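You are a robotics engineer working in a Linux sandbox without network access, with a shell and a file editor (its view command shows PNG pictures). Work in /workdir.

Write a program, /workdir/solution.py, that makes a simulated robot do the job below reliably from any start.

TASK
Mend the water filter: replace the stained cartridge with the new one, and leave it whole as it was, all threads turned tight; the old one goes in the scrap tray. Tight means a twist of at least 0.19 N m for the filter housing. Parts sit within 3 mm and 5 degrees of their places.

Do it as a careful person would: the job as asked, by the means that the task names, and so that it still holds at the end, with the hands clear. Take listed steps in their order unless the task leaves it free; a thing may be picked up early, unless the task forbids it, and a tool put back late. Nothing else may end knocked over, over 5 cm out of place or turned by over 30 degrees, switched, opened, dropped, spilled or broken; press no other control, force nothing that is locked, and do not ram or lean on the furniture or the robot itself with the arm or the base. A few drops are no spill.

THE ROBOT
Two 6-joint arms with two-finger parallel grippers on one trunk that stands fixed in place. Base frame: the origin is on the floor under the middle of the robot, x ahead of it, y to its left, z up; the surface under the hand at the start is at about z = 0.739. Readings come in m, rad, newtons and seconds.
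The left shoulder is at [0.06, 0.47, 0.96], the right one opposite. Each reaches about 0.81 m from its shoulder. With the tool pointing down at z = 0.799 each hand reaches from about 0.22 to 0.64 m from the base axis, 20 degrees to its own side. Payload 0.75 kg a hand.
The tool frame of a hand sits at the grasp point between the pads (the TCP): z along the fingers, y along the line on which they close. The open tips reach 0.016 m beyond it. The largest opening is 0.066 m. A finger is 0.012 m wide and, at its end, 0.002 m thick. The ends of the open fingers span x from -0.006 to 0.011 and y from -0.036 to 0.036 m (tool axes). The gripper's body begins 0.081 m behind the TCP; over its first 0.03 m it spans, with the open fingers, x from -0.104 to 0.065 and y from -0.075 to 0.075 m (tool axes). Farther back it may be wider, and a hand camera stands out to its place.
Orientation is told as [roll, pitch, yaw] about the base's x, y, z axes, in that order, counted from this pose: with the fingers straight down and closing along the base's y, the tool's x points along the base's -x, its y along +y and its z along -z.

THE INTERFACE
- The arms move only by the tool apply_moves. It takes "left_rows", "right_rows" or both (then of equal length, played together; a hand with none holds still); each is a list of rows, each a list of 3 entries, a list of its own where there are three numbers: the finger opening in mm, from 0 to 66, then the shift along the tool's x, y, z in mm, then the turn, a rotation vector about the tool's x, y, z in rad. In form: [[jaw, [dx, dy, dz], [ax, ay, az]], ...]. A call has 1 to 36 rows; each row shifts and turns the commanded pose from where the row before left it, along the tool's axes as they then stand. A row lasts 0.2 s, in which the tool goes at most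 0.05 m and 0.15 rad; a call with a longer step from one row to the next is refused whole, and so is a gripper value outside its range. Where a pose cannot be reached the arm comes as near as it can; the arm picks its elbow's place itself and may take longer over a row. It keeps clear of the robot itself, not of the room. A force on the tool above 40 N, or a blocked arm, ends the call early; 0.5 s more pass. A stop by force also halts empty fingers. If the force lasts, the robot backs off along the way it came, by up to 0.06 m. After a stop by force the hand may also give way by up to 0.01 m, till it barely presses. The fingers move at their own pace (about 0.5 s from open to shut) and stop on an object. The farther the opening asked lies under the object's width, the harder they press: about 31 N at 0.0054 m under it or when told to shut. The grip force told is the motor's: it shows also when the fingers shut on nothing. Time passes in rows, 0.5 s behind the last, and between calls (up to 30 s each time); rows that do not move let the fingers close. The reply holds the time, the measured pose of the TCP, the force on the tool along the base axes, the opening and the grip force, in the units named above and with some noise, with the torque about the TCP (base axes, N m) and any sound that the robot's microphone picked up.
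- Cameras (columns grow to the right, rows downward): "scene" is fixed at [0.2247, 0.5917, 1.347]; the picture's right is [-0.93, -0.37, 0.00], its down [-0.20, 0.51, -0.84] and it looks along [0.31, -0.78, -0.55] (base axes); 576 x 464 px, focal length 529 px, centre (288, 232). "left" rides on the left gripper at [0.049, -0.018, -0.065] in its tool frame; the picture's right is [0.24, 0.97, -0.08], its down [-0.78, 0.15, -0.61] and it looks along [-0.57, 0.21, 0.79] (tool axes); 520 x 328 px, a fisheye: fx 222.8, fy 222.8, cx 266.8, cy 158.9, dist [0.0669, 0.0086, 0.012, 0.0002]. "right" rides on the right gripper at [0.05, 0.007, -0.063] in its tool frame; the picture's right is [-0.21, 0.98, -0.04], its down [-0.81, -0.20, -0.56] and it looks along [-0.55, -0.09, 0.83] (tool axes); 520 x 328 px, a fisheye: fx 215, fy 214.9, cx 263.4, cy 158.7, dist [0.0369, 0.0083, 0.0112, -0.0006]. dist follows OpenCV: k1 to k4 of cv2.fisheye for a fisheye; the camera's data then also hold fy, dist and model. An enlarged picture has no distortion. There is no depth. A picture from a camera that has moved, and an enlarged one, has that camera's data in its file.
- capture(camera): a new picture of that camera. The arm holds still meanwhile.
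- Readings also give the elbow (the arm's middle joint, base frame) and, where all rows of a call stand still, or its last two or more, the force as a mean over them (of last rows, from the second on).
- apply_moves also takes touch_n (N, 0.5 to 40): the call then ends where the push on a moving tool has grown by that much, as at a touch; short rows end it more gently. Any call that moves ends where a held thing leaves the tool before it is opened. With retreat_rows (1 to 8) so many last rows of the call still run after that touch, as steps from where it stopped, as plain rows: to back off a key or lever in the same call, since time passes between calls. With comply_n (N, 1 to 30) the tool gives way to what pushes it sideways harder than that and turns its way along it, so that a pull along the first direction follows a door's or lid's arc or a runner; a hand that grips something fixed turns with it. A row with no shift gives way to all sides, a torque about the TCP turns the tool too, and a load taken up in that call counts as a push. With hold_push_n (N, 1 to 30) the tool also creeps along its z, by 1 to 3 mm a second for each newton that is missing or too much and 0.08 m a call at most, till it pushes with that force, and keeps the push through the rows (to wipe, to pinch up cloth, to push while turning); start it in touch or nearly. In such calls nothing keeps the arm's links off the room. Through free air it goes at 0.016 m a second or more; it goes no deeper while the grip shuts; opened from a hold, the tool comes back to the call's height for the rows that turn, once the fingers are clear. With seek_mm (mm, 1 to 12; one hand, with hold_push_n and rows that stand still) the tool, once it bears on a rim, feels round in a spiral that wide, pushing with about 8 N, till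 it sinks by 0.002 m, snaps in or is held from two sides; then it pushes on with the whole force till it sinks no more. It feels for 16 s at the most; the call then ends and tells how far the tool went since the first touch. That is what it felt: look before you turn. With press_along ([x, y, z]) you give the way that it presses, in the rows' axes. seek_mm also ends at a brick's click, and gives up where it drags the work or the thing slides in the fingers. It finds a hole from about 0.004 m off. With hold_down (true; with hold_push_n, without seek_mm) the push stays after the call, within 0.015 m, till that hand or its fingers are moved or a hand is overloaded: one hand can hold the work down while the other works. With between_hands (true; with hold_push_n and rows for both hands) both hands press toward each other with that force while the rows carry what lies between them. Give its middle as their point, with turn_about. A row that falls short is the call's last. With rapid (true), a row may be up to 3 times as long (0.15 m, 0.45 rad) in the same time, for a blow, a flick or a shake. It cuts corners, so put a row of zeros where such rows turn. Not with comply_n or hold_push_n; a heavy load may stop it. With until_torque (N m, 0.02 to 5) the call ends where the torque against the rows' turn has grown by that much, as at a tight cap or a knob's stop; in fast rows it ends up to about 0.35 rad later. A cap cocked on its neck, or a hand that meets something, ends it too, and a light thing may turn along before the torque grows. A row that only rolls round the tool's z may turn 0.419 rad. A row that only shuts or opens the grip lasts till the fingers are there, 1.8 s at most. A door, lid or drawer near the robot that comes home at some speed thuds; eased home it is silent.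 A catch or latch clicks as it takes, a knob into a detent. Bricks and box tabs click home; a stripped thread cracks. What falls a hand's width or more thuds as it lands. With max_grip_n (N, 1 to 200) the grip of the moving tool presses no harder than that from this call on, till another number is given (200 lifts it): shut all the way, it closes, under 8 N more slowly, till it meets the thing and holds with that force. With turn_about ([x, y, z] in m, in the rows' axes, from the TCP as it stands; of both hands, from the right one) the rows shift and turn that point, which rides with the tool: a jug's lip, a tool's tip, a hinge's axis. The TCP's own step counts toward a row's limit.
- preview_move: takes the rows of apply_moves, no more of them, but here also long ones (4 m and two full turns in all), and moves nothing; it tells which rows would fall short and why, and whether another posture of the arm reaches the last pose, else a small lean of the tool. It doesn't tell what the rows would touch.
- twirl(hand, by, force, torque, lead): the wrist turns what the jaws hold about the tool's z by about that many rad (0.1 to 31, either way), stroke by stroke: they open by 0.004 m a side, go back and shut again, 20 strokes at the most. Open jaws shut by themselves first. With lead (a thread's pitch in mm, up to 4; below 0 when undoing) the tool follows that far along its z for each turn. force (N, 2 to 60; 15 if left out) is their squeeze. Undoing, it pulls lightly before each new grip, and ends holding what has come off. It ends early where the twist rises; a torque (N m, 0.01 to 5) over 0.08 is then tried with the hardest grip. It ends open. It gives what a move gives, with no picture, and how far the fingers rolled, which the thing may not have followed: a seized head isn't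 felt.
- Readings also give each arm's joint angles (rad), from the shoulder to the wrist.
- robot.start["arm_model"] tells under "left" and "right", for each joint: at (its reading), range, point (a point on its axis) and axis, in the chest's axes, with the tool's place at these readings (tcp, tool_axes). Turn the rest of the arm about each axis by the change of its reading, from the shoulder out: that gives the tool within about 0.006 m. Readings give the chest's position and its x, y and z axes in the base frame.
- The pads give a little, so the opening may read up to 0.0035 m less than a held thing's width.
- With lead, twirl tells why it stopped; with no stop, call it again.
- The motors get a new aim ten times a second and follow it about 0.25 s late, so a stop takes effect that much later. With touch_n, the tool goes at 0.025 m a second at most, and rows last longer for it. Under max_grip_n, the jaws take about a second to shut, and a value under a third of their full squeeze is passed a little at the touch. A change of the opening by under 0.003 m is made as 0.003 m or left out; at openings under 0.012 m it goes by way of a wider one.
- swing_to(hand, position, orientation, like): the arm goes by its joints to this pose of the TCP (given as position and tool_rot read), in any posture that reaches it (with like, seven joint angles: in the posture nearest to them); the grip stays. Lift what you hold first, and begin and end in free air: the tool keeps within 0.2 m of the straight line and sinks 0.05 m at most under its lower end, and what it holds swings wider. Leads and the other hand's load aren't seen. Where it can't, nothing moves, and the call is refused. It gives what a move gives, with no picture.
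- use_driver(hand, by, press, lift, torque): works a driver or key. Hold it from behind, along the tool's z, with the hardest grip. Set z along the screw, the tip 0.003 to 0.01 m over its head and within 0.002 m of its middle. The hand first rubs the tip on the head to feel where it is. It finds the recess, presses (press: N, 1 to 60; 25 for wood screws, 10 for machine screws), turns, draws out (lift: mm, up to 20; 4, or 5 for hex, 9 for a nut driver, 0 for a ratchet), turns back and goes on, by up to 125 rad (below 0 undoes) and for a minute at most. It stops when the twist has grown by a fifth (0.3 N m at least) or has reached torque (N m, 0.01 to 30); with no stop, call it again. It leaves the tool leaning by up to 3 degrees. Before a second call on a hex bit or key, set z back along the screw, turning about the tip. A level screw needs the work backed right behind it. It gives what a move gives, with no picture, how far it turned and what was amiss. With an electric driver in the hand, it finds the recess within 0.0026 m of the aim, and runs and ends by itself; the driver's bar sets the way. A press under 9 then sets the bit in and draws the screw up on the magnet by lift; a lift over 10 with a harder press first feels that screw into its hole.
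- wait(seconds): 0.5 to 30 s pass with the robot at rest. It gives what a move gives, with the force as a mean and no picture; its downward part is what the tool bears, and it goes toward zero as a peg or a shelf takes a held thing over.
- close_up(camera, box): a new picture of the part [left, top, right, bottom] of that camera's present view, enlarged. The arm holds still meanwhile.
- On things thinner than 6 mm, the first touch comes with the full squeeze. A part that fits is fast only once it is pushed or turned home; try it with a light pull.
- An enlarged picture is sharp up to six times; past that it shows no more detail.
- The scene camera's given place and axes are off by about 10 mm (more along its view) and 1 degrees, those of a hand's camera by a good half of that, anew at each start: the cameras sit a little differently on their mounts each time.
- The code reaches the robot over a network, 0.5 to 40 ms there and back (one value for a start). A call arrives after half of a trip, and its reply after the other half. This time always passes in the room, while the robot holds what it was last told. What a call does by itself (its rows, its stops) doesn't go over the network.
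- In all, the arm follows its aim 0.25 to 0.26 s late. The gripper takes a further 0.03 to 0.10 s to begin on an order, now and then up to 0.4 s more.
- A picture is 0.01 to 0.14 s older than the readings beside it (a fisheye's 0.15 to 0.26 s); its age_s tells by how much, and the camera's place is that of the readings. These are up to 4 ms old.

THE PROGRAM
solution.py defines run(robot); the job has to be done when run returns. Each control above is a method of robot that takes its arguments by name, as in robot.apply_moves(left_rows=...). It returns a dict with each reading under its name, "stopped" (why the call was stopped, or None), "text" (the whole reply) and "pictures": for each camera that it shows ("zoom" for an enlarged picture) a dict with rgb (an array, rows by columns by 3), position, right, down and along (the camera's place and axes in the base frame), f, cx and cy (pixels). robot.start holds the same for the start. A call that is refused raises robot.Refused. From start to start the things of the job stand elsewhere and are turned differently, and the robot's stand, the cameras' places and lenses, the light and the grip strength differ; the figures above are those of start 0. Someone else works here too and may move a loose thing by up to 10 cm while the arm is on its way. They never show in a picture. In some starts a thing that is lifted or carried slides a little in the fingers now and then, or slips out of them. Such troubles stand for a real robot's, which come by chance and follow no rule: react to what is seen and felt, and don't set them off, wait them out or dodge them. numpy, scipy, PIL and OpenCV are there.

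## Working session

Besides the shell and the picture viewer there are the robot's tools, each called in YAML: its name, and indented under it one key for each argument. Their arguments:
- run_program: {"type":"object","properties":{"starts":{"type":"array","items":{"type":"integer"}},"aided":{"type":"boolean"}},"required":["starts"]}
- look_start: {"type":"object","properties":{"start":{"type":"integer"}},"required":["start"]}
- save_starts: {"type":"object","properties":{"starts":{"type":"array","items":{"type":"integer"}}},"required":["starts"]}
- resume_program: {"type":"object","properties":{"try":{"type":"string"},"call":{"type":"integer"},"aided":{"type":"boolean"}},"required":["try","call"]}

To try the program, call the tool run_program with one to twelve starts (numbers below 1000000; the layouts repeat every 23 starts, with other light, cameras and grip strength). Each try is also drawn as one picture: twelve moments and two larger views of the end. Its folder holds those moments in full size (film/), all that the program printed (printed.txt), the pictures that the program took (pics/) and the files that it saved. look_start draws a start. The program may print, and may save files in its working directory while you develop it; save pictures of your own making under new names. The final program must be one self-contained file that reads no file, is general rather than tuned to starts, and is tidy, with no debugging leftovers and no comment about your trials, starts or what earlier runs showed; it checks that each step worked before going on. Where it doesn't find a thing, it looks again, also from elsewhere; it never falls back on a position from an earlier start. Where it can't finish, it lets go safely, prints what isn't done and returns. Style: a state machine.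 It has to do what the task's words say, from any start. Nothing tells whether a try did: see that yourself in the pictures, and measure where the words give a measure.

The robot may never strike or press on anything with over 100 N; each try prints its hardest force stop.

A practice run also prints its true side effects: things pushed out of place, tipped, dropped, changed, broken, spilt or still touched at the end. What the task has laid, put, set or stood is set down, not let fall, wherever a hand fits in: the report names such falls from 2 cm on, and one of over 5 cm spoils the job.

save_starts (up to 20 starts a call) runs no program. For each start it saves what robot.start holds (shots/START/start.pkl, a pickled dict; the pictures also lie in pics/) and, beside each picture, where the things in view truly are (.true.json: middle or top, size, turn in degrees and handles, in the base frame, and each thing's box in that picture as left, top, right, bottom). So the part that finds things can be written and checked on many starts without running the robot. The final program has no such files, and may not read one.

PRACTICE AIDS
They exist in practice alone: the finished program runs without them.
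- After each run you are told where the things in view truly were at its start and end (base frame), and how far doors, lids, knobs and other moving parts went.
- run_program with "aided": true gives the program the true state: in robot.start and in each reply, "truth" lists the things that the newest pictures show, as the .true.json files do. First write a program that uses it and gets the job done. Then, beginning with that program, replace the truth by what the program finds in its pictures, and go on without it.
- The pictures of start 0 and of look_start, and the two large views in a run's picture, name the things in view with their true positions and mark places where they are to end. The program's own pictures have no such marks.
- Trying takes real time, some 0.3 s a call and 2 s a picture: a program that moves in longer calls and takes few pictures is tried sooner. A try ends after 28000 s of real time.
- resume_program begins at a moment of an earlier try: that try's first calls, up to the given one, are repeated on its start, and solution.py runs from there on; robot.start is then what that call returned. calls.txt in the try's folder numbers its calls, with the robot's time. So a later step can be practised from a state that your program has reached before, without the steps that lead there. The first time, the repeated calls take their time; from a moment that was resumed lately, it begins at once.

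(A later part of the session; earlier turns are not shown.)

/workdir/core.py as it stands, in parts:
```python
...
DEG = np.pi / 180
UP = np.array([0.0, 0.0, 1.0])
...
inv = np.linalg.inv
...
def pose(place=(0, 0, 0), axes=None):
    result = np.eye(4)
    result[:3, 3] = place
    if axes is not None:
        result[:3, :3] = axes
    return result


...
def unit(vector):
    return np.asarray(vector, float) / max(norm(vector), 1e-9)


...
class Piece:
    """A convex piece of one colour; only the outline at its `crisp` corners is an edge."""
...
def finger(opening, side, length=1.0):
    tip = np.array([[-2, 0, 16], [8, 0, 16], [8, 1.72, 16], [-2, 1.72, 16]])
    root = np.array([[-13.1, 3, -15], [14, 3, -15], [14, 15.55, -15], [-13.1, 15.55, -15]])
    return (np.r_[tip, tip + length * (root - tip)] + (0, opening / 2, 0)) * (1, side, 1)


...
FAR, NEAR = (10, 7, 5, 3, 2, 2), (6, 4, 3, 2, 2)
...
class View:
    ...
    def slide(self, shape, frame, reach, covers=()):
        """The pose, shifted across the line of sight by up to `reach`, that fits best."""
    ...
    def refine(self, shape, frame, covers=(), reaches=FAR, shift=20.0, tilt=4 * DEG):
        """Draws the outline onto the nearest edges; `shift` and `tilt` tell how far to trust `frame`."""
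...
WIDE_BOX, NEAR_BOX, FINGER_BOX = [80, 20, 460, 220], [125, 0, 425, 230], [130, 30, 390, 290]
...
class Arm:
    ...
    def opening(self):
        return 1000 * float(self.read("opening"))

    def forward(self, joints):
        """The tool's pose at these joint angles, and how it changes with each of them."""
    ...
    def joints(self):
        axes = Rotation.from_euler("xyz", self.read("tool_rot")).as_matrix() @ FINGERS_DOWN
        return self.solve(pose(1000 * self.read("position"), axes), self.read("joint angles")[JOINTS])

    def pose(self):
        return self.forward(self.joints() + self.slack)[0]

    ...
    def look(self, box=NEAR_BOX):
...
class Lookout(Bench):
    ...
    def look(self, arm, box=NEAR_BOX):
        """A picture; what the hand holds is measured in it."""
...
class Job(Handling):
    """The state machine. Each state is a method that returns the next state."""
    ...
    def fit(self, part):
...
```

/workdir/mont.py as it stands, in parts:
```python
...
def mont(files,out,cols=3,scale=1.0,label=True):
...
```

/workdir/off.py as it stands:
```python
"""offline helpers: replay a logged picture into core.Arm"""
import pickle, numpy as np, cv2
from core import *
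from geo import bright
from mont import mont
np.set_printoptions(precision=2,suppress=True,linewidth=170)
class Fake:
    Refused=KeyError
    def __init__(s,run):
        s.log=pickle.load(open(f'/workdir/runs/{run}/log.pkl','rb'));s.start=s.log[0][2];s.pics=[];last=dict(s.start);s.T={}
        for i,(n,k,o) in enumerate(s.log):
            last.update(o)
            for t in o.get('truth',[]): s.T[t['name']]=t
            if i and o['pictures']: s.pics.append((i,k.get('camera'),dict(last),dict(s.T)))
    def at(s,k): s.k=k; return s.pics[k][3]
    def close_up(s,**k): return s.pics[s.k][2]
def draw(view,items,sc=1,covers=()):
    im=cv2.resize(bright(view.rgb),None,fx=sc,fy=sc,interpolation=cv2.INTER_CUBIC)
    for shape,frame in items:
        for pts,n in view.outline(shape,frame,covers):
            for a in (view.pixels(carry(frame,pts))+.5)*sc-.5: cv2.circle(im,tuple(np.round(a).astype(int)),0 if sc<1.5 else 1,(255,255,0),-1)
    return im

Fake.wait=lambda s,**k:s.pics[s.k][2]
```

run_program:
  starts: [53,54,55,56,57,69,70,71,72,73,74,75]
  aided: true

```text
start 53: the program ran to its end; ended at 500 s after 378 calls; force stops 0; side effects: none; picture: runs/017_start53/film.png
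truly, at the start (base frame, m): new cartridge middle [0.457, -0.209, 0.792], turned 117.0 degrees; filter housing middle [0.414, -0.119, 0.836], turned -86.0 degrees; stained cartridge middle [0.414, -0.119, 0.824], turned -86.0 degrees; scrap top [0.497, 0.196, 0.744], turned -82.0 degrees; water filter middle [0.417, -0.06, 0.833], turned -86.0 degrees; scrap tray middle [0.497, 0.196, 0.758], turned -82.0 degrees; top nut middle [0.438, 0.416, 0.749], turned -59.0 degrees; leaflet middle [0.717, 0.037, 0.882], turned -83.0 degrees
truly, at the end (base frame, m): new cartridge middle [0.414, -0.119, 0.824], turned 128.0 degrees; filter housing middle [0.414, -0.119, 0.836], turned 64.0 degrees; stained cartridge middle [0.499, 0.198, 0.764], turned 8.0 degrees; scrap top [0.497, 0.196, 0.744], turned -82.0 degrees; scrap tray middle [0.497, 0.196, 0.758], turned -82.0 degrees; top nut middle [0.438, 0.416, 0.749], turned -59.0 degrees; leaflet middle [0.717, 0.037, 0.882], turned -83.0 degrees; water filter middle [0.418, -0.061, 0.833], turned -86.0 degrees; thrust collar middle [0.413, 0.509, 0.745], turned -60.0 degrees; crank middle [0.6, 0.483, 0.754], turned -72.0 degrees
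The housing is tightened with 0.37 N m.
The filter is mended and the stained cartridge is in the scrap tray.

start 54: the program ran to its end; ended at 551 s after 409 calls; force stops 0; side effects: none; picture: runs/017_start54/film.png
truly, at the start (base frame, m): new cartridge middle [0.425, -0.164, 0.782], turned -61.0 degrees; filter housing middle [0.426, -0.069, 0.825], turned -107.0 degrees; stained cartridge middle [0.426, -0.069, 0.814], turned -107.0 degrees; scrap top [0.539, 0.22, 0.734], turned -95.0 degrees; water filter middle [0.451, -0.017, 0.822], turned -107.0 degrees; scrap tray middle [0.539, 0.22, 0.748], turned -95.0 degrees
truly, at the end (base frame, m): new cartridge middle [0.426, -0.069, 0.814], turned -52.0 degrees; filter housing middle [0.426, -0.069, 0.825], turned 63.0 degrees; stained cartridge middle [0.546, 0.225, 0.754], turned -5.0 degrees; scrap top [0.539, 0.22, 0.734], turned -95.0 degrees; scrap tray middle [0.539, 0.22, 0.748], turned -95.0 degrees; top nut middle [0.424, 0.493, 0.74], turned -91.0 degrees; water filter middle [0.45, -0.017, 0.822], turned -107.0 degrees; leaflet middle [0.727, 0.033, 0.863], turned -88.0 degrees; crank grip middle [0.494, 0.545, 0.749], turned -77.0 degrees; thrust collar middle [0.418, 0.572, 0.736], turned -145.0 degrees; burr shaft middle [0.557, 0.611, 0.81], turned -113.0 degrees; burr holder middle [0.557, 0.611, 0.743], turned -113.0 degrees
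The housing is tightened with 0.36 N m.
The filter is mended and the stained cartridge is in the scrap tray.

start 55: the program ran to its end; ended at 485 s after 378 calls; force stops 0; side effects: none; picture: runs/017_start55/film.png
truly, at the start (base frame, m): new cartridge middle [0.44, -0.335, 0.794], turned 145.0 degrees; filter housing middle [0.447, -0.127, 0.839], turned -110.0 degrees; stained cartridge middle [0.447, -0.127, 0.827], turned -110.0 degrees; scrap top [0.628, 0.116, 0.744], turned -100.0 degrees; water filter middle [0.475, -0.074, 0.836], turned -110.0 degrees; sample bag middle [0.643, -0.587, 0.818]; leaflet middle [0.771, -0.22, 0.877], turned -80.0 degrees; caddy shelf middle [0.443, -0.663, 0.759], turned -96.0 degrees
truly, at the end (base frame, m): new cartridge middle [0.44, -0.335, 0.794], turned 145.0 degrees; centring cap middle [0.445, -0.129, 0.887], turned -110.0 degrees; filter housing middle [0.356, -0.248, 0.806], turned -21.0 degrees; stained cartridge middle [0.447, -0.127, 0.827], turned -110.0 degrees; scrap top [0.628, 0.116, 0.744], turned -100.0 degrees; water filter middle [0.475, -0.074, 0.836], turned -110.0 degrees; leaflet middle [0.771, -0.22, 0.877], turned -80.0 degrees; scrap tray middle [0.628, 0.116, 0.757], turned -100.0 degrees
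take_cap: the centring cap is not seen where it was
take_cap: the centring cap is not seen where it was
take_cap: the centring cap is not seen where it was
take_cap: the centring cap is not seen where it was
take_cap: the centring cap is not seen where it was
take_cap: the centring cap is not seen where it was
take_cap: the centring cap is not seen where it was
take_cap: the centring cap is not seen where it was
take_cap: the centring cap is not seen where it was
take_cap: the centring cap is not seen where it was
take_cap: the centring cap is not seen where it was
take_cap: the centring cap is not seen where it was
take_cap: the centring cap is not seen where it was
take_cap: the centring cap is not seen where it was
take_cap: the centring cap is not seen where it was
Not done: [('stained cartridge', 'on the filter'), ('new cartridge', 'standing on the table'), ('centring cap', 'not found'), ('housing', 'standing on the table')]

start 56: the program ran to its end; ended at 242 s after 244 calls; force stops 0; side effects: none; picture: runs/017_start56/film.png
truly, at the start (base frame, m): new cartridge middle [0.284, -0.213, 0.808], turned 32.0 degrees; centring cap middle [0.431, -0.064, 0.907], turned -99.0 degrees; filter housing middle [0.431, -0.064, 0.858], turned -99.0 degrees; stained cartridge middle [0.431, -0.064, 0.845], turned -99.0 degrees; scrap top [0.56, 0.241, 0.753], turned -102.0 degrees; water filter middle [0.45, -0.001, 0.854], turned -99.0 degrees; scrap tray middle [0.56, 0.241, 0.766], turned -102.0 degrees
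truly, at the end (base frame, m): new cartridge middle [0.284, -0.213, 0.808], turned 32.0 degrees; centring cap middle [0.431, -0.064, 0.907], turned -99.0 degrees; filter housing middle [0.431, -0.064, 0.858], turned -99.0 degrees; stained cartridge middle [0.431, -0.064, 0.845], turned -99.0 degrees; scrap top [0.56, 0.241, 0.753], turned -102.0 degrees; water filter middle [0.45, -0.001, 0.854], turned -99.0 degrees; scrap tray middle [0.56, 0.241, 0.766], turned -102.0 degrees
survey_tray: the left camera does not see its fingers
survey_tray: the left camera does not see its fingers
survey_tray: the left camera does not see its fingers
survey_tray: the left camera does not see its fingers
survey_tray: the left camera does not see its fingers
survey_tray: the left camera does not see its fingers
survey_tray: the left camera does not see its fingers
survey_tray: the left camera does not see its fingers
survey_tray: the left camera does not see its fingers
survey_tray: the left camera does not see its fingers
survey_tray: the left camera does not see its fingers
survey_tray: the left camera does not see its fingers
survey_tray: the left camera does not see its fingers
survey_tray: the left camera does not see its fingers
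survey_tray: the left camera does not see its fingers
Not done: [('stained cartridge', 'on the filter'), ('new cartridge', 'standing on the table'), ('centring cap', 'on the filter'), ('housing', 'on the filter')]

start 57: the program ran to its end; ended at 665 s after 484 calls; force stops 0; side effects: none; picture: runs/017_start57/film.png
truly, at the start (base frame, m): new cartridge middle [0.482, -0.308, 0.79], turned 85.0 degrees; filter housing middle [0.434, -0.108, 0.836], turned -100.0 degrees; stained cartridge middle [0.434, -0.108, 0.824], turned -100.0 degrees; scrap top [0.529, 0.176, 0.74], turned -83.0 degrees; water filter middle [0.452, -0.049, 0.833], turned -100.0 degrees; scrap tray middle [0.529, 0.176, 0.753], turned -83.0 degrees
truly, at the end (base frame, m): new cartridge middle [0.441, -0.122, 0.824], turned 101.0 degrees; filter housing middle [0.441, -0.122, 0.836], turned -45.0 degrees; stained cartridge middle [0.537, 0.209, 0.76], turned 8.0 degrees; scrap top [0.528, 0.187, 0.74], turned -82.0 degrees; scrap tray middle [0.528, 0.187, 0.753], turned -82.0 degrees; top nut middle [0.468, 0.424, 0.746], turned -122.0 degrees; thrust collar middle [0.462, 0.515, 0.742], turned -46.0 degrees; crank grip middle [0.516, 0.526, 0.753], turned -58.0 degrees; water filter middle [0.454, -0.062, 0.833], turned -94.0 degrees; crank middle [0.701, 0.486, 0.75], turned -114.0 degrees; burr holder middle [0.58, 0.594, 0.75], turned -76.0 degrees; leaflet middle [0.752, -0.119, 0.872], turned -89.0 degrees
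take_housing: the housing is still on its thread
The housing is tightened with 0.36 N m.
The filter is mended and the stained cartridge is in the scrap tray.

start 69: the program ran to its end; ended at 528 s after 385 calls; force stops 0; side effects: none; picture: runs/017_start69/film.png
truly, at the start (base frame, m): new cartridge middle [0.537, -0.31, 0.793], turned -6.0 degrees; filter housing middle [0.458, -0.142, 0.838], turned -104.0 degrees; stained cartridge middle [0.458, -0.142, 0.826], turned -104.0 degrees; scrap top [0.566, 0.132, 0.743], turned -92.0 degrees; water filter middle [0.481, -0.087, 0.835], turned -104.0 degrees; scrap tray middle [0.566, 0.132, 0.757], turned -92.0 degrees
truly, at the end (base frame, m): new cartridge middle [0.458, -0.142, 0.826], turned 13.0 degrees; filter housing middle [0.458, -0.142, 0.838], turned 11.0 degrees; stained cartridge middle [0.552, 0.144, 0.763], turned -2.0 degrees; scrap top [0.566, 0.132, 0.743], turned -92.0 degrees; scrap tray middle [0.566, 0.132, 0.757], turned -92.0 degrees; crank grip middle [0.603, 0.41, 0.757], turned -73.0 degrees; top nut middle [0.442, 0.422, 0.749], turned -125.0 degrees; crank middle [0.66, 0.385, 0.754], turned -108.0 degrees; water filter middle [0.481, -0.087, 0.835], turned -104.0 degrees; leaflet middle [0.777, 0.004, 0.865], turned -92.0 degrees; thrust collar middle [0.505, 0.472, 0.745], turned -133.0 degrees; ring burr middle [0.433, 0.535, 0.75], turned -41.0 degrees
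The housing is tightened with 0.36 N m.
The filter is mended and the stained cartridge is in the scrap tray.

start 70: the program ran to its end; ended at 336 s after 269 calls; force stops 0; side effects: wf old is still touched; picture: runs/017_start70/film.png
truly, at the start (base frame, m): new cartridge middle [0.459, -0.201, 0.796], turned -101.0 degrees; filter housing middle [0.463, -0.073, 0.842], turned -92.0 degrees; stained cartridge middle [0.463, -0.073, 0.83], turned -92.0 degrees; scrap top [0.447, 0.217, 0.746], turned -90.0 degrees; scrap tray middle [0.447, 0.217, 0.76], turned -90.0 degrees; water filter middle [0.474, -0.012, 0.839], turned -92.0 degrees
truly, at the end (base frame, m): new cartridge middle [0.459, -0.201, 0.796], turned -101.0 degrees; centring cap middle [0.568, -0.329, 0.753], turned -122.0 degrees; filter housing middle [0.362, -0.285, 0.808], turned -11.0 degrees; stained cartridge middle [0.385, 0.089, 1.012], turned -27.0 degrees; scrap top [0.447, 0.217, 0.746], turned -90.0 degrees; water filter middle [0.475, -0.013, 0.839], turned -93.0 degrees; scrap tray middle [0.447, 0.217, 0.76], turned -90.0 degrees; top nut middle [0.439, 0.468, 0.751], turned -78.0 degrees; leaflet middle [0.735, -0.042, 0.864], turned -95.0 degrees; thrust collar middle [0.45, 0.539, 0.747], turned -39.0 degrees
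survey_tray: the left camera does not see its fingers
survey_tray: the left camera does not see its fingers
survey_tray: the left camera does not see its fingers
hand_over: the right arm was stopped: stopped in row 10 (right hand): the held thing left the tool; the commanded pose is now the measured one
hand_over: the stained cartridge is not seen in the hand
hand_over: the stained cartridge is not seen in the hand
hand_over: the stained cartridge is not seen in the hand
hand_over: the stained cartridge is not seen in the hand
hand_over: the stained cartridge is not seen in the hand
hand_over: the stained cartridge is not seen in the hand
hand_over: the stained cartridge is not seen in the hand
hand_over: the stained cartridge is not seen in the hand
hand_over: the stained cartridge is not seen in the hand
hand_over: the stained cartridge is not seen in the hand
hand_over: the stained cartridge is not seen in the hand
Not done: [('stained cartridge', 'in the hand'), ('new cartridge', 'standing on the table'), ('centring cap', 'standing on the table'), ('housing', 'standing on the table')]

start 71: the program ran to its end; ended at 543 s after 408 calls; force stops 0; side effects: none; picture: runs/017_start71/film.png
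truly, at the start (base frame, m): new cartridge middle [0.56, -0.259, 0.79], turned -85.0 degrees; filter housing middle [0.45, -0.116, 0.835], turned -67.0 degrees; stained cartridge middle [0.45, -0.116, 0.823], turned -67.0 degrees; scrap top [0.432, 0.159, 0.741], turned -95.0 degrees; water filter middle [0.434, -0.058, 0.832], turned -67.0 degrees; scrap tray middle [0.432, 0.159, 0.755], turned -95.0 degrees; sample bag middle [0.561, -0.531, 0.816]
truly, at the end (base frame, m): new cartridge middle [0.45, -0.116, 0.823], turned -65.0 degrees; filter housing middle [0.45, -0.116, 0.835], turned -41.0 degrees; stained cartridge middle [0.438, 0.162, 0.76], turned -4.0 degrees; scrap top [0.432, 0.159, 0.741], turned -95.0 degrees; scrap tray middle [0.432, 0.159, 0.755], turned -95.0 degrees; top nut middle [0.378, 0.392, 0.746], turned -107.0 degrees; crank grip middle [0.428, 0.457, 0.756], turned -120.0 degrees; water filter middle [0.434, -0.058, 0.832], turned -67.0 degrees; crank middle [0.552, 0.449, 0.752], turned -89.0 degrees; thrust collar middle [0.354, 0.514, 0.742], turned -145.0 degrees; burr shaft middle [0.472, 0.602, 0.814], turned -72.0 degrees
The housing is tightened with 0.37 N m.
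The filter is mended and the stained cartridge is in the scrap tray.

start 72: the program ran to its end; ended at 263 s after 210 calls; force stops 0; side effects: wf old is still touched; picture: runs/017_start72/film.png
truly, at the start (base frame, m): new cartridge middle [0.281, -0.22, 0.786], turned -78.0 degrees; filter housing middle [0.371, -0.132, 0.831], turned -92.0 degrees; stained cartridge middle [0.371, -0.132, 0.819], turned -92.0 degrees; scrap top [0.489, 0.16, 0.737], turned -81.0 degrees; leaflet middle [0.613, -0.211, 0.858], turned -88.0 degrees; sample bag middle [0.481, -0.574, 0.821]; water filter middle [0.381, -0.073, 0.828], turned -92.0 degrees; scrap tray middle [0.489, 0.16, 0.751], turned -81.0 degrees
truly, at the end (base frame, m): new cartridge middle [0.281, -0.22, 0.786], turned -78.0 degrees; centring cap middle [0.443, -0.307, 0.744], turned -116.0 degrees; filter housing middle [0.288, -0.38, 0.798], turned -23.0 degrees; stained cartridge middle [0.402, 0.075, 1.005], turned -34.0 degrees; scrap top [0.489, 0.16, 0.737], turned -81.0 degrees; water filter middle [0.381, -0.073, 0.828], turned -92.0 degrees; scrap tray middle [0.489, 0.16, 0.751], turned -81.0 degrees; top nut middle [0.456, 0.4, 0.741], turned -82.0 degrees; leaflet middle [0.613, -0.211, 0.858], turned -88.0 degrees; thrust collar middle [0.378, 0.448, 0.738], turned -84.0 degrees; crank grip middle [0.5, 0.492, 0.752], turned -98.0 degrees
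hand_over: the stained cartridge is not seen in the hand
hand_over: the stained cartridge is not seen in the hand
hand_over: the stained cartridge is not seen in the hand
hand_over: the stained cartridge is not seen in the hand
hand_over: the stained cartridge is not seen in the hand
hand_over: the stained cartridge is not seen in the hand
hand_over: the stained cartridge is not seen in the hand
hand_over: the stained cartridge is not seen in the hand
hand_over: the stained cartridge is not seen in the hand
hand_over: the stained cartridge is not seen in the hand
hand_over: the stained cartridge is not seen in the hand
hand_over: the stained cartridge is not seen in the hand
hand_over: the stained cartridge is not seen in the hand
hand_over: the stained cartridge is not seen in the hand
hand_over: the stained cartridge is not seen in the hand
Not done: [('stained cartridge', 'in the hand'), ('new cartridge', 'standing on the table'), ('centring cap', 'standing on the table'), ('housing', 'standing on the table')]

start 73: the program ran to its end; ended at 439 s after 351 calls; force stops 0; side effects: none; picture: runs/017_start73/film.png
truly, at the start (base frame, m): new cartridge middle [0.551, -0.317, 0.797], turned -87.0 degrees; filter housing middle [0.43, -0.136, 0.847], turned -104.0 degrees; stained cartridge middle [0.43, -0.136, 0.833], turned -104.0 degrees; scrap top [0.546, 0.155, 0.742], turned -92.0 degrees; water filter middle [0.455, -0.074, 0.843], turned -104.0 degrees; scrap tray middle [0.546, 0.155, 0.756], turned -92.0 degrees; sample bag middle [0.554, -0.589, 0.817]
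truly, at the end (base frame, m): new cartridge middle [0.551, -0.317, 0.797], turned -87.0 degrees; centring cap middle [0.427, -0.139, 0.9], turned -102.0 degrees; filter housing middle [0.45, -0.382, 0.81], turned -39.0 degrees; stained cartridge middle [0.43, -0.136, 0.833], turned -104.0 degrees; scrap top [0.546, 0.155, 0.742], turned -92.0 degrees; water filter middle [0.455, -0.074, 0.843], turned -104.0 degrees; scrap tray middle [0.546, 0.155, 0.756], turned -92.0 degrees; leaflet middle [0.779, -0.044, 0.866], turned -97.0 degrees; thrust collar middle [0.475, 0.477, 0.743], turned -125.0 degrees; top nut middle [0.539, 0.444, 0.747], turned -51.0 degrees
take_cap: the centring cap is not seen where it was
take_cap: the centring cap is not seen where it was
take_cap: the centring cap is not seen where it was
take_cap: the centring cap is not seen where it was
take_cap: the centring cap is not seen where it was
take_cap: the centring cap is not seen where it was
take_cap: the centring cap is not seen where it was
take_cap: the centring cap is not seen where it was
take_cap: the centring cap is not seen where it was
take_cap: the centring cap is not seen where it was
take_cap: the centring cap is not seen where it was
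take_cap: the centring cap is not seen where it was
take_cap: the centring cap is not seen where it was
take_cap: the centring cap is not seen where it was
take_cap: the centring cap is not seen where it was
Not done: [('stained cartridge', 'on the filter'), ('new cartridge', 'standing on the table'), ('centring cap', 'not found'), ('housing', 'standing on the table')]

start 74: the program ran to its end; ended at 506 s after 376 calls; force stops 0; side effects: none; picture: runs/017_start74/film.png
truly, at the start (base frame, m): new cartridge middle [0.459, -0.221, 0.79], turned 56.0 degrees; filter housing middle [0.382, -0.095, 0.839], turned -102.0 degrees; stained cartridge middle [0.382, -0.095, 0.826], turned -102.0 degrees; scrap top [0.443, 0.188, 0.735], turned -79.0 degrees; water filter middle [0.405, -0.033, 0.835], turned -102.0 degrees; scrap tray middle [0.443, 0.188, 0.748], turned -79.0 degrees; leaflet middle [0.666, 0.066, 0.866], turned -93.0 degrees
truly, at the end (base frame, m): new cartridge middle [0.385, -0.096, 0.826], turned 75.0 degrees; filter housing middle [0.385, -0.096, 0.839], turned -49.0 degrees; stained cartridge middle [0.435, 0.18, 0.757], turned 10.0 degrees; scrap top [0.443, 0.188, 0.735], turned -79.0 degrees; scrap tray middle [0.443, 0.188, 0.748], turned -79.0 degrees; leaflet middle [0.666, 0.066, 0.866], turned -93.0 degrees; water filter middle [0.406, -0.034, 0.835], turned -101.0 degrees; top nut middle [0.324, 0.479, 0.741], turned -67.0 degrees; crank middle [0.5, 0.487, 0.745], turned -81.0 degrees; thrust collar middle [0.321, 0.538, 0.737], turned -76.0 degrees; crank grip middle [0.402, 0.579, 0.748], turned -65.0 degrees; sample bag middle [0.568, -0.5, 0.818]
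The housing is tightened with 0.42 N m.
The filter is mended and the stained cartridge is in the scrap tray.

start 75: the program ran to its end; ended at 516 s after 381 calls; force stops 0; side effects: none; picture: runs/017_start75/film.png
truly, at the start (base frame, m): new cartridge middle [0.42, -0.335, 0.789], turned -47.0 degrees; filter housing middle [0.458, -0.097, 0.834], turned -90.0 degrees; stained cartridge middle [0.458, -0.097, 0.822], turned -90.0 degrees; scrap top [0.62, 0.22, 0.74], turned -95.0 degrees; water filter middle [0.466, -0.038, 0.831], turned -90.0 degrees
truly, at the end (base frame, m): new cartridge middle [0.458, -0.097, 0.822], turned -25.0 degrees; filter housing middle [0.458, -0.097, 0.834], turned 43.0 degrees; stained cartridge middle [0.599, 0.22, 0.76], turned -6.0 degrees; scrap top [0.619, 0.22, 0.74], turned -95.0 degrees; scrap tray middle [0.619, 0.22, 0.753], turned -95.0 degrees; crank grip middle [0.526, 0.47, 0.755], turned -114.0 degrees; crank middle [0.635, 0.463, 0.751], turned -92.0 degrees; water filter middle [0.466, -0.038, 0.831], turned -90.0 degrees; thrust collar middle [0.431, 0.562, 0.741], turned -123.0 degrees; leaflet middle [0.7, -0.127, 0.863], turned -76.0 degrees
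The housing is tightened with 0.36 N m.
The filter is mended and the stained cartridge is in the scrap tray.
```

```bash
cd /workdir && grep -n -A32 "== take_cap" runs/017_start55/dbg.txt | head -60 | cut -c1-200; echo; grep -n -A14 "== take_cap" runs/017_start73/dbg.txt | head -30 | cut -c1-200; grep -n -B3 -A25 "== take_housing" runs/017_start73/dbg.txt | head -40 | cut -c1-200
```

```text
74:== take_cap 150.5
75-    pic 26 top new cartridgeTrue [1.] [28] 
76-    pic 26 top housingTrue [1.] [43] 
77-spot centring cap [ 582.   -412.    739.95] 20.9534912109375
78-    pic 27 filter [0.   0.99] [  0 153] 
79-    pic 27 top centring capTrue [0.   0.68] [  0 103] 
80-  grasp miss [ -1.57  -2.74 -19.39] [ 0.37  0.1  -0.71]
81-    pic 28 filter [0.   0.97] [  0 151] 
82-    pic 28 top centring capFalse [0.   0.56] [  0 117] 
83-Trouble the centring cap is not seen where it was
84-
85-== recover 161.3
86-
87-== search 166.8
88-    pic 29 search filter [0.99] [103] 
89-    pic 30 filter [0.   0.98] [  0 152] 
90-    pic 30 top centring capTrue [0.   0.86] [ 0 86] 
91-found centring cap on the filter
92-
93:== take_cap 173.3
94-    pic 31 top new cartridgeTrue [1.] [28] 
95-    pic 31 top housingTrue [1.] [43] 
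96-spot centring cap [ 570.   -412.    739.95] 12.269941590577304
97-    pic 32 filter [0.   0.97] [  0 150] 
98-    pic 32 top centring capTrue [0.   0.73] [  0 101] 
99-  grasp miss [ -0.44  -1.21 -20.41] [ 0.62  0.16 -0.78]
100-    pic 33 filter [0.   0.97] [  0 155] 
101-    pic 33 top centring capFalse [0.   0.55] [  0 116] 
102-Trouble the centring cap is not seen where it was
103-
104-== recover 184.2
105-
106-== search 189.6
107-    pic 34 search filter [0.99] [102] 
108-    pic 35 filter [0.   0.98] [  0 149] 
109-    pic 35 top centring capTrue [0.   0.84] [ 0 89] 
110-found centring cap on the filter
111-
112:== take_cap 196.3
113-    pic 36 top new cartridgeTrue [1.] [28] 
114-    pic 36 top housingTrue [1.] [43] 
115-spot centring cap [ 582.   -412.    739.95] 14.9534912109375
116-    pic 37 filter [0.   0.98] [  0 150] 
117-    pic 37 top centring capTrue [0.   0.63] [  0 102] 
118-  grasp miss [  0.4   -0.29 -18.16] [ 0.66  0.07 -0.97]
119-    pic 38 filter [0.   0.98] [  0 155] 
120-    pic 38 top centring capFalse [0.   0.56] [  0 117] 
121-Trouble the centring cap is not seen where it was
122-
123-== recover 207.1
124-
125-== search 212.5
126-    pic 39 search filter [0.99] [102] 
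127-    pic 40 filter [0.   0.98] [  0 153] 
128-    pic 40 top centring capTrue [0.   0.85] [ 0 87] 
129-found centring cap on the filter
130-
131:== take_cap 219.2
132-    pic 41 top new cartridgeTrue [1.] [28] 
133-    pic 41 top housingTrue [1.] [42] 

66:== take_cap 136.7
67-    pic 23 top new cartridgeTrue [1.] [27] 
68-    pic 23 top housingTrue [1.] [28] 
69-spot centring cap [ 318.   -268.    730.87] 22.077152970124416
70-    pic 24 filter [0.   0.98] [  0 142] 
71-    pic 24 top centring capTrue [0.   0.64] [ 0 98] 
72-  grasp miss [ -4.47  -0.89 -24.2 ] [ 0.45 -0.11  4.33]
73-    pic 25 filter [0.   0.98] [  0 135] 
74-    pic 25 top centring capFalse [0.   0.47] [  0 115] 
75-Trouble the centring cap is not seen where it was
76-
77-== recover 147.6
78-
79-== search 153.1
80-    pic 26 search filter [0.96] [98] 
--
85:== take_cap 159.3
86-    pic 28 top new cartridgeTrue [1.] [27] 
87-    pic 28 top housingTrue [1.] [28] 
88-spot centring cap [ 318.   -268.    730.87] 21.840552136517346
89-    pic 29 filter [0.   0.99] [  0 139] 
90-    pic 29 top centring capFalse [0.   0.59] [ 0 99] 
91-Trouble the centring cap is not seen where it was
92-
93-== recover 165.8
94-
95-== search 171.2
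96-    pic 30 search filter [0.97] [99] 
97-    pic 31 filter [0.   0.99] [  0 135] 
98-    pic 31 top centring capTrue [0.   0.77] [ 0 83] 
40-stroke [-0.68  0.34  3.69] 64.4
41-   true filter housing [0.43, -0.136, 0.852] -173.0 0 [0.78, 0.925]
42-
43:== take_housing 84.3
44-    pic 15 top new cartridgeTrue [1.] [27] 
45-spot housing [ 450.   -376.    730.87] 21.380932688713074
46-    pic 16 filter [0. 1.] [  0 145] 
47-    pic 16 top housingTrue [1.] [86] 
48-  grasp miss [  1.5   -0.7  -19.57] [-0.48 -0.75 -0.52]
49-    pic 17 filter [0. 1.] [  0 145] 
50-    pic 17 top housingTrue [1.] [101] 
51-  grasp miss [-0.23  0.32  0.47] [0.11 0.25 0.22]
52-    pic 18 held housing [0.97 0.9 ] [89 21] 
53-    pic 18 filter [0. 0. 0. 1.] [  0   0   0 121] 
54-    pic 19 held housing [0.96 0.95] [89 19] 
55-    pic 19 filter [0. 0. 0. 1.] [  0   0   0 112] 
56-tug 6.310381729158848 15.483756089720828 9.154034466730764
57-   true filter housing [0.427, -0.14, 1.002] -10.0 1 [0.929, 1.075]
58-
59-== park 118.9
60-    pic 20 held housing [0.99 0.89] [89 19] 
61-    pic 21 held housing [0.81 1.  ] [88 19] 
62-0.5/-0.5 0.5/-0.7 1.2/-1.0 0.8/-0.9 1.3/-0.5 3.1/5.5     pic 22 top housingTrue [1.] [89] 
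63-   true filter housing [0.45, -0.382, 0.81] -39.0 0 [0.738, 0.882]
64-   true centring cap [0.427, -0.139, 0.9] -102.0 11 [0.881, 0.919]
65-
66-== take_cap 136.7
67-    pic 23 top new cartridgeTrue [1.] [27] 
68-    pic 23 top housingTrue [1.] [28] 
```

```bash
cd /workdir && grep -A28 "== hand_over" runs/017_start70/dbg.txt | head -42 | cut -c1-200; echo; grep -A24 "== hand_over" runs/017_start72/dbg.txt | head -30 | cut -c1-200; sed -n '/== unscrew/,/== park/p' runs/017_start57/dbg.txt | grep -v "pic\|grasp miss" | head -50 | cut -c1-200
```

```text
== hand_over 241.4
    pic 47 filter [0.   0.99] [  0 148] 
    pic 47 top stained cartridgeTrue [1.] [44] 
  grasp miss [  0.87   6.66 -29.85] [ 0.83 -0.51 -0.57]
    pic 48 filter [0.   0.97] [  0 155] 
    pic 48 top stained cartridgeTrue [0.97] [60] 
  grasp miss [-0.12 -7.02  7.86] [0.36 0.48 0.08]
    pic 49 filter [0.   0.98] [  0 154] 
    pic 49 top stained cartridgeTrue [1.] [54] 
  grasp miss [ 1.12  0.39 -1.5 ] [-0.15  0.3  -0.15]
  !! call 199 262.2 ['stopped in row 10 (right hand): the held thing left the tool; the commanded pose is now the measured one']
Trouble the right arm was stopped: stopped in row 10 (right hand): the held thing left the tool; the commanded pose is now the measured one
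   true stained cartridge [0.463, -0.074, 0.835] -85.0 0 [0.78, 0.89]

== recover 262.2
dropped stained cartridge foot [ 0.52 -2.18 74.42]
   true stained cartridge [0.463, -0.074, 0.83] -79.0 0 [0.775, 0.885]

== search 268.1
    pic 50 search filter [0.   0.96] [ 0 96] 
    pic 51 filter [0.   0.99] [  0 147] 
    pic 51 top stained cartridgeTrue [1.] [41] 
found stained cartridge on the filter

== hand_over 273.7
    pic 52 filter [0.   0.98] [  0 150] 
    pic 52 top stained cartridgeTrue [0.96] [46] 
  grasp miss [ -0.6   -0.39 -26.78] [-0.03  0.04 -0.08]
    pic 53 filter [0.   0.98] [  0 152] 
    pic 53 top stained cartridgeTrue [1.] [56] 
  grasp miss [ 2.26 -1.43  8.6 ] [0.15 0.85 0.09]
    pic 54 filter [0.   0.98] [  0 156] 
    pic 54 top stained cartridgeTrue [1.] [56] 
  grasp miss [0.32 0.52 0.33] [-0.13  0.15  0.12]
held first [1.   0.43] [38 21]
    pic 55 held stained cartridge [1.] [39] 
held first [0.24 0.8 ] [38 20]
    pic 56 held stained cartridge [0.26] [39] 
Trouble the stained cartridge is not seen in the hand
   true stained cartridge [0.387, 0.09, 1.014] -27.0 63 [0.964, 1.064]

== recover 296.9

== hand_over 188.6
    pic 35 filter [0.   0.99] [  0 136] 
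    pic 35 top stained cartridgeTrue [0.97] [38] 
  grasp miss [  4.12   2.14 -27.17] [ 0.51 -0.38  0.22]
    pic 36 filter [0.   0.99] [  0 147] 
    pic 36 top stained cartridgeTrue [1.] [49] 
  grasp miss [-2.6  -2.16 -0.74] [ 0.55 -0.52 -0.09]
    pic 37 filter [0.   0.97] [  0 145] 
    pic 37 top stained cartridgeTrue [1.] [47] 
  grasp miss [ 0.21 -0.39 -0.7 ] [-0.07  0.25 -0.03]
held first [1.  0.5] [36 20]
    pic 38 held stained cartridge [1.] [36] 
   slid [-3.   -1.36  1.21]
held first [0.07 0.57] [40 21]
    pic 39 held stained cartridge [0.08] [37] 
Trouble the stained cartridge is not seen in the hand
   true stained cartridge [0.402, 0.075, 1.006] -34.0 65 [0.958, 1.053]

== recover 213.6

== hand_over 216.1
held first [0.08 0.57] [36 21]
    pic 40 held stained cartridge [0.1] [39] 
Trouble the stained cartridge is not seen in the hand

== recover 217.1

== hand_over 219.6
held first [0.1  0.62] [41 21]
    pic 41 held stained cartridge [0.12] [41] 
== unscrew 37.9
stroke [-1.   -3.93  0.79] 58.9
stroke [-0.76 -3.55  3.37] 59.3
   true filter housing [0.434, -0.108, 0.842] -177.0 0 [0.775, 0.908]

== take_housing 97.0
spot housing [306.     8.   732.35] 9.450000017881393
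tug 6.7871535611330955 5.788928793620016 5.623729533500182
2.5/-8.2 Trouble the housing is still on its thread
   true filter housing [0.441, -0.122, 0.843] -16.0 0 [0.776, 0.909]
   true stained cartridge [0.441, -0.122, 0.824] -94.0 0 [0.77, 0.879]
   true water filter [0.453, -0.062, 0.833] -94.0 0 [0.736, 0.931]

== recover 136.7

== unscrew 142.0
stroke [-1.06 -2.32  7.42] 58.3
stroke [-0.71 -2.46  7.78] 59.1
   true filter housing [0.441, -0.122, 0.843] -84.0 0 [0.777, 0.91]

== take_housing 191.5
spot housing [ 354.   -304.    732.35] 9.990234375
   slid [-3.76 -0.91 -0.09]
tug 7.3105697599454516 14.610177548345632 7.208335190213688
   true filter housing [0.438, -0.124, 0.977] 77.0 1 [0.91, 1.044]
   true centring cap [0.441, -0.123, 0.882] -94.0 0 [0.871, 0.894]

== park 226.2
```

```bash
cd /workdir && cat mont.py; python - <<'E'
from mont import mont
fs=['runs/017_start55/ov/028.jpg','runs/017_start73/ov/025.jpg','runs/017_start70/ov/055.jpg','runs/017_start70/ov/056.jpg','runs/017_start72/ov/038.jpg','runs/017_start72/ov/039.jpg']
mont(fs,'/tmp/a.png',3,1,False)
E
```

```text
import sys
from PIL import Image, ImageDraw
def mont(files,out,cols=3,scale=1.0,label=True):
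    ims=[Image.open(f).convert('RGB') if isinstance(f,str) else Image.fromarray(f) for f in files]
    ims=[i.resize((int(i.width*scale),int(i.height*scale)),Image.LANCZOS) for i in ims]
    w=max(i.width for i in ims);h=max(i.height for i in ims)
    rows=(len(ims)+cols-1)//cols
    W=Image.new('RGB',(w*cols,h*rows))
    for k,i in enumerate(ims):
        W.paste(i,(w*(k%cols),h*(k//cols)))
        if label and isinstance(files[k],str): ImageDraw.Draw(W).text((w*(k%cols)+3,h*(k//cols)+3),'/'.join(files[k].split('/')[-3::2]),fill=(255,255,0))
    W.save(out)
if __name__=='__main__':
    mont(sys.argv[4:],sys.argv[1],int(sys.argv[2]),float(sys.argv[3]))
```

View /tmp/a.png

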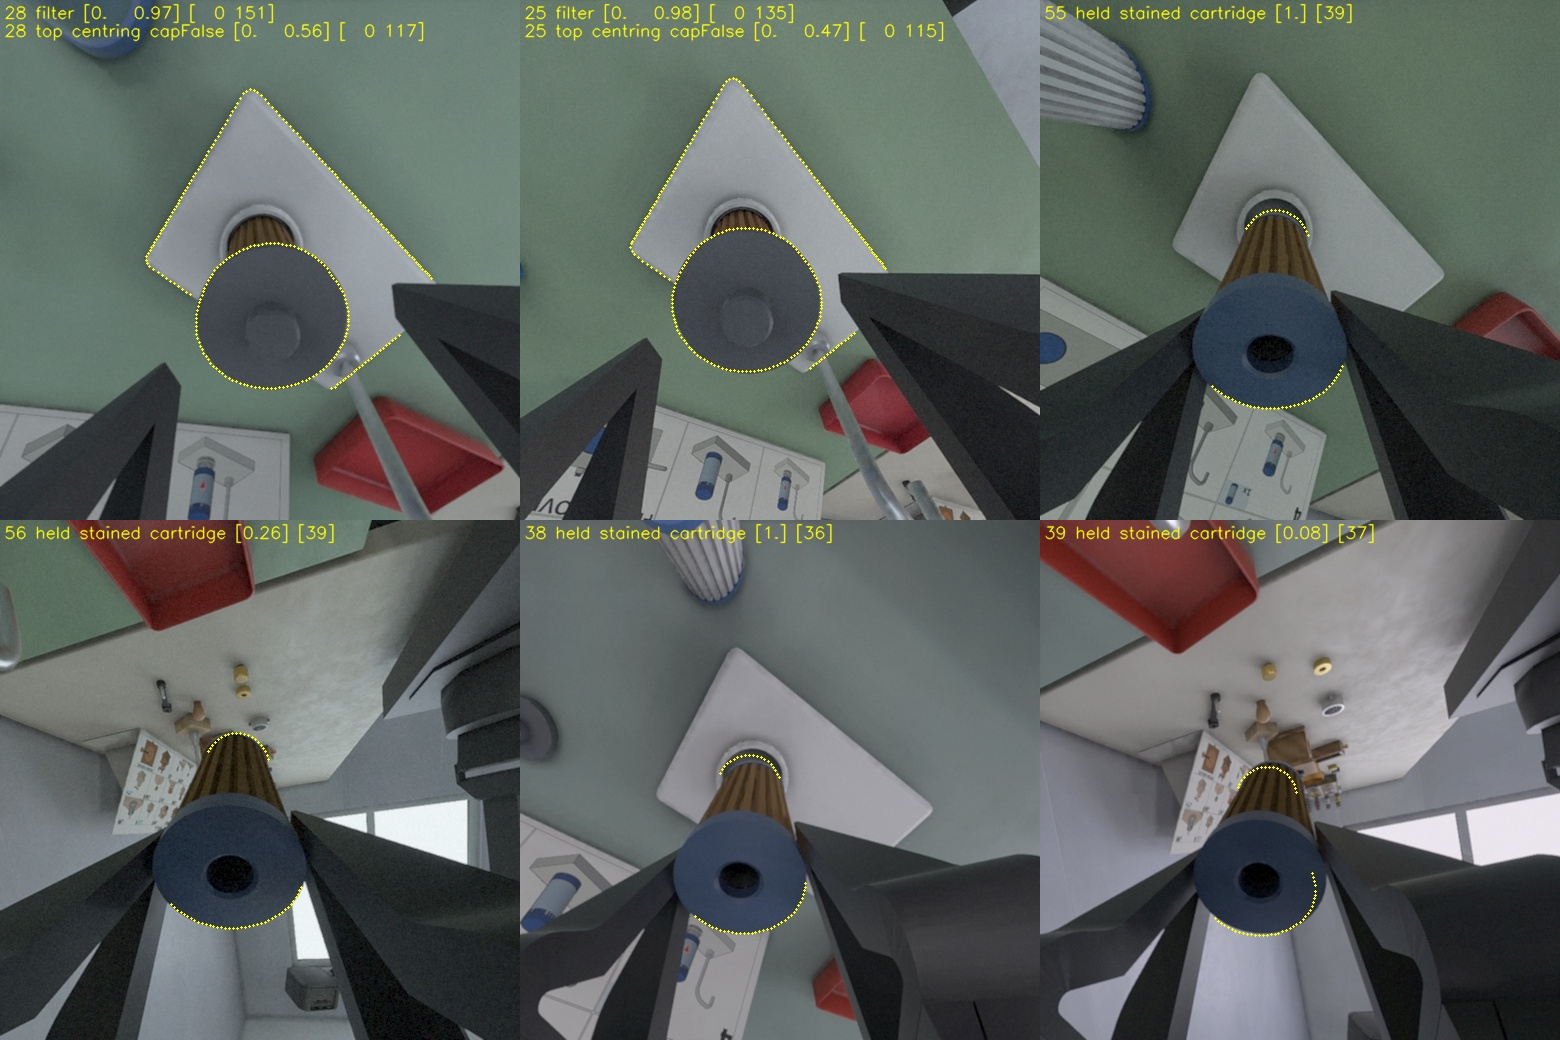

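```bash
cd /workdir && cat > t1.py <<'E'
from off import *
ims=[]
for run in ('017_start56','017_start70'):
    F=Fake(run)
    ks=[k for k,p in enumerate(F.pics) if p[1]=='left'][:3]
    for k in ks:
        F.at(k); J=Job(F); arm=J.left
        view = arm.look(FINGER_BOX)
        view.camera = inv(arm.forward(arm.joints())[0]) @ view.camera
        shape = [Piece("dark", finger(arm.opening(), side), lambda c: c[:, 2] > 0) for side in (1, -1)]
        sight = unit(UP * 16 - view.camera[:3, 3])
        fits = [view.refine(shape, view.slide(shape, pose(depth * sight), 12.0), reaches=NEAR, shift=8.0, tilt=0.3 * DEG) for depth in range(-16, 17, 4)]
        best = max(fits, key=lambda fit: fit.shares.sum())
        print(run,k,best.shares,best.counts,best.pose[:3,3],view.camera[:3,3],arm.opening())
        ims.append(draw(view,[(shape,best.pose)]))
mont(ims,'/tmp/a.png',3,1,False)
E
python t1.py; grep -h -A3 "^tug" runs/017*/dbg.txt | grep -v "^--\|^$\|==" | cut -c1-120; grep -h "true centring cap" runs/01[57]*/dbg.txt | grep " 0\.[89][0-9]*\] -\?[0-9.]* " | awk '{print $8}' | tr '\n' ' '
```

```text
017_start56 7 [0.99 0.7 ] [71 70] [1.23 0.6  2.66] [ 50.86 -20.64 -61.2 ] 66.0
017_start56 8 [0.97 0.76] [71 70] [1.22 0.76 2.78] [ 50.79 -20.61 -61.1 ] 66.0
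017_start56 9 [0.96 0.62] [71 69] [0.97 1.15 3.01] [ 50.58 -20.06 -60.98] 66.0
017_start70 7 [1.   0.75] [75 76] [ 5.52 -4.47 -0.52] [ 47.69 -16.19 -63.43] 66.0
017_start70 8 [1.   0.71] [75 76] [ 5.91 -4.95 -0.62] [ 48.07 -16.74 -63.52] 66.0
017_start70 9 [0.99 0.62] [75 76] [ 5.56 -4.45 -0.58] [ 47.77 -16.15 -63.53] 66.0
tug 5.803529991017399 12.816916815224545 6.777887514638792
   true filter housing [0.409, -0.122, 0.972] 9.0 1 [0.908, 1.037]
   true stained cartridge [0.414, -0.119, 0.824] -85.0 0 [0.772, 0.877]
tug 5.134923599356057 12.236381943087736 7.3330675620541115
   true filter housing [0.425, -0.075, 0.958] -12.0 0 [0.894, 1.021]
tug 5.593044092039008 11.458127139979979 6.086544670086596
   true filter housing [0.445, -0.129, 0.978] -17.0 1 [0.912, 1.044]
tug 6.7871535611330955 5.788928793620016 5.623729533500182
2.5/-8.2 Trouble the housing is still on its thread
   true filter housing [0.441, -0.122, 0.843] -16.0 0 [0.776, 0.909]
   true stained cartridge [0.441, -0.122, 0.824] -94.0 0 [0.77, 0.879]
tug 7.3105697599454516 14.610177548345632 7.208335190213688
   true filter housing [0.438, -0.124, 0.977] 77.0 1 [0.91, 1.044]
   true centring cap [0.441, -0.123, 0.882] -94.0 0 [0.871, 0.894]
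tug 4.015143325114536 11.296821427746409 7.412736788913776
   true filter housing [0.455, -0.147, 0.982] -10.0 1 [0.916, 1.048]
tug 9.219495266839317 19.229901110878473 9.974635909617518
   true filter housing [0.453, -0.081, 0.982] 2.0 7 [0.911, 1.054]
tug 7.5165544703726255 14.726922886148259 7.578040022087407
   true filter housing [0.45, -0.117, 0.974] 29.0 0 [0.909, 1.04]
tug 5.031055641285775 12.225003521672306 7.368518355096057
   true filter housing [0.367, -0.136, 0.968] 1.0 1 [0.902, 1.034]
tug 6.310381729158848 15.483756089720828 9.154034466730764
   true filter housing [0.427, -0.14, 1.002] -10.0 1 [0.929, 1.075]
tug 6.557040117279826 14.064069871961692 7.081409030210011
   true filter housing [0.379, -0.102, 0.988] -7.0 0 [0.917, 1.059]
tug 5.738450152968767 12.360641098608653 6.447589081374531
   true filter housing [0.45, -0.102, 0.963] 6.0 2 [0.896, 1.029]
   true stained cartridge [0.457, -0.097, 0.822] -90.0 0 [0.769, 0.876]
0 0 0 0 0 0 0 0 0 0 0 0 0 0 0 0 1 0 0 0 0 1 0 0 10 0 0 0 0 1 0 0 0 0 1 0 0 0 0 0 0 0 1 0 0 0 0 0 0 11 0 1 0 0 0 0 0 0 0 
```

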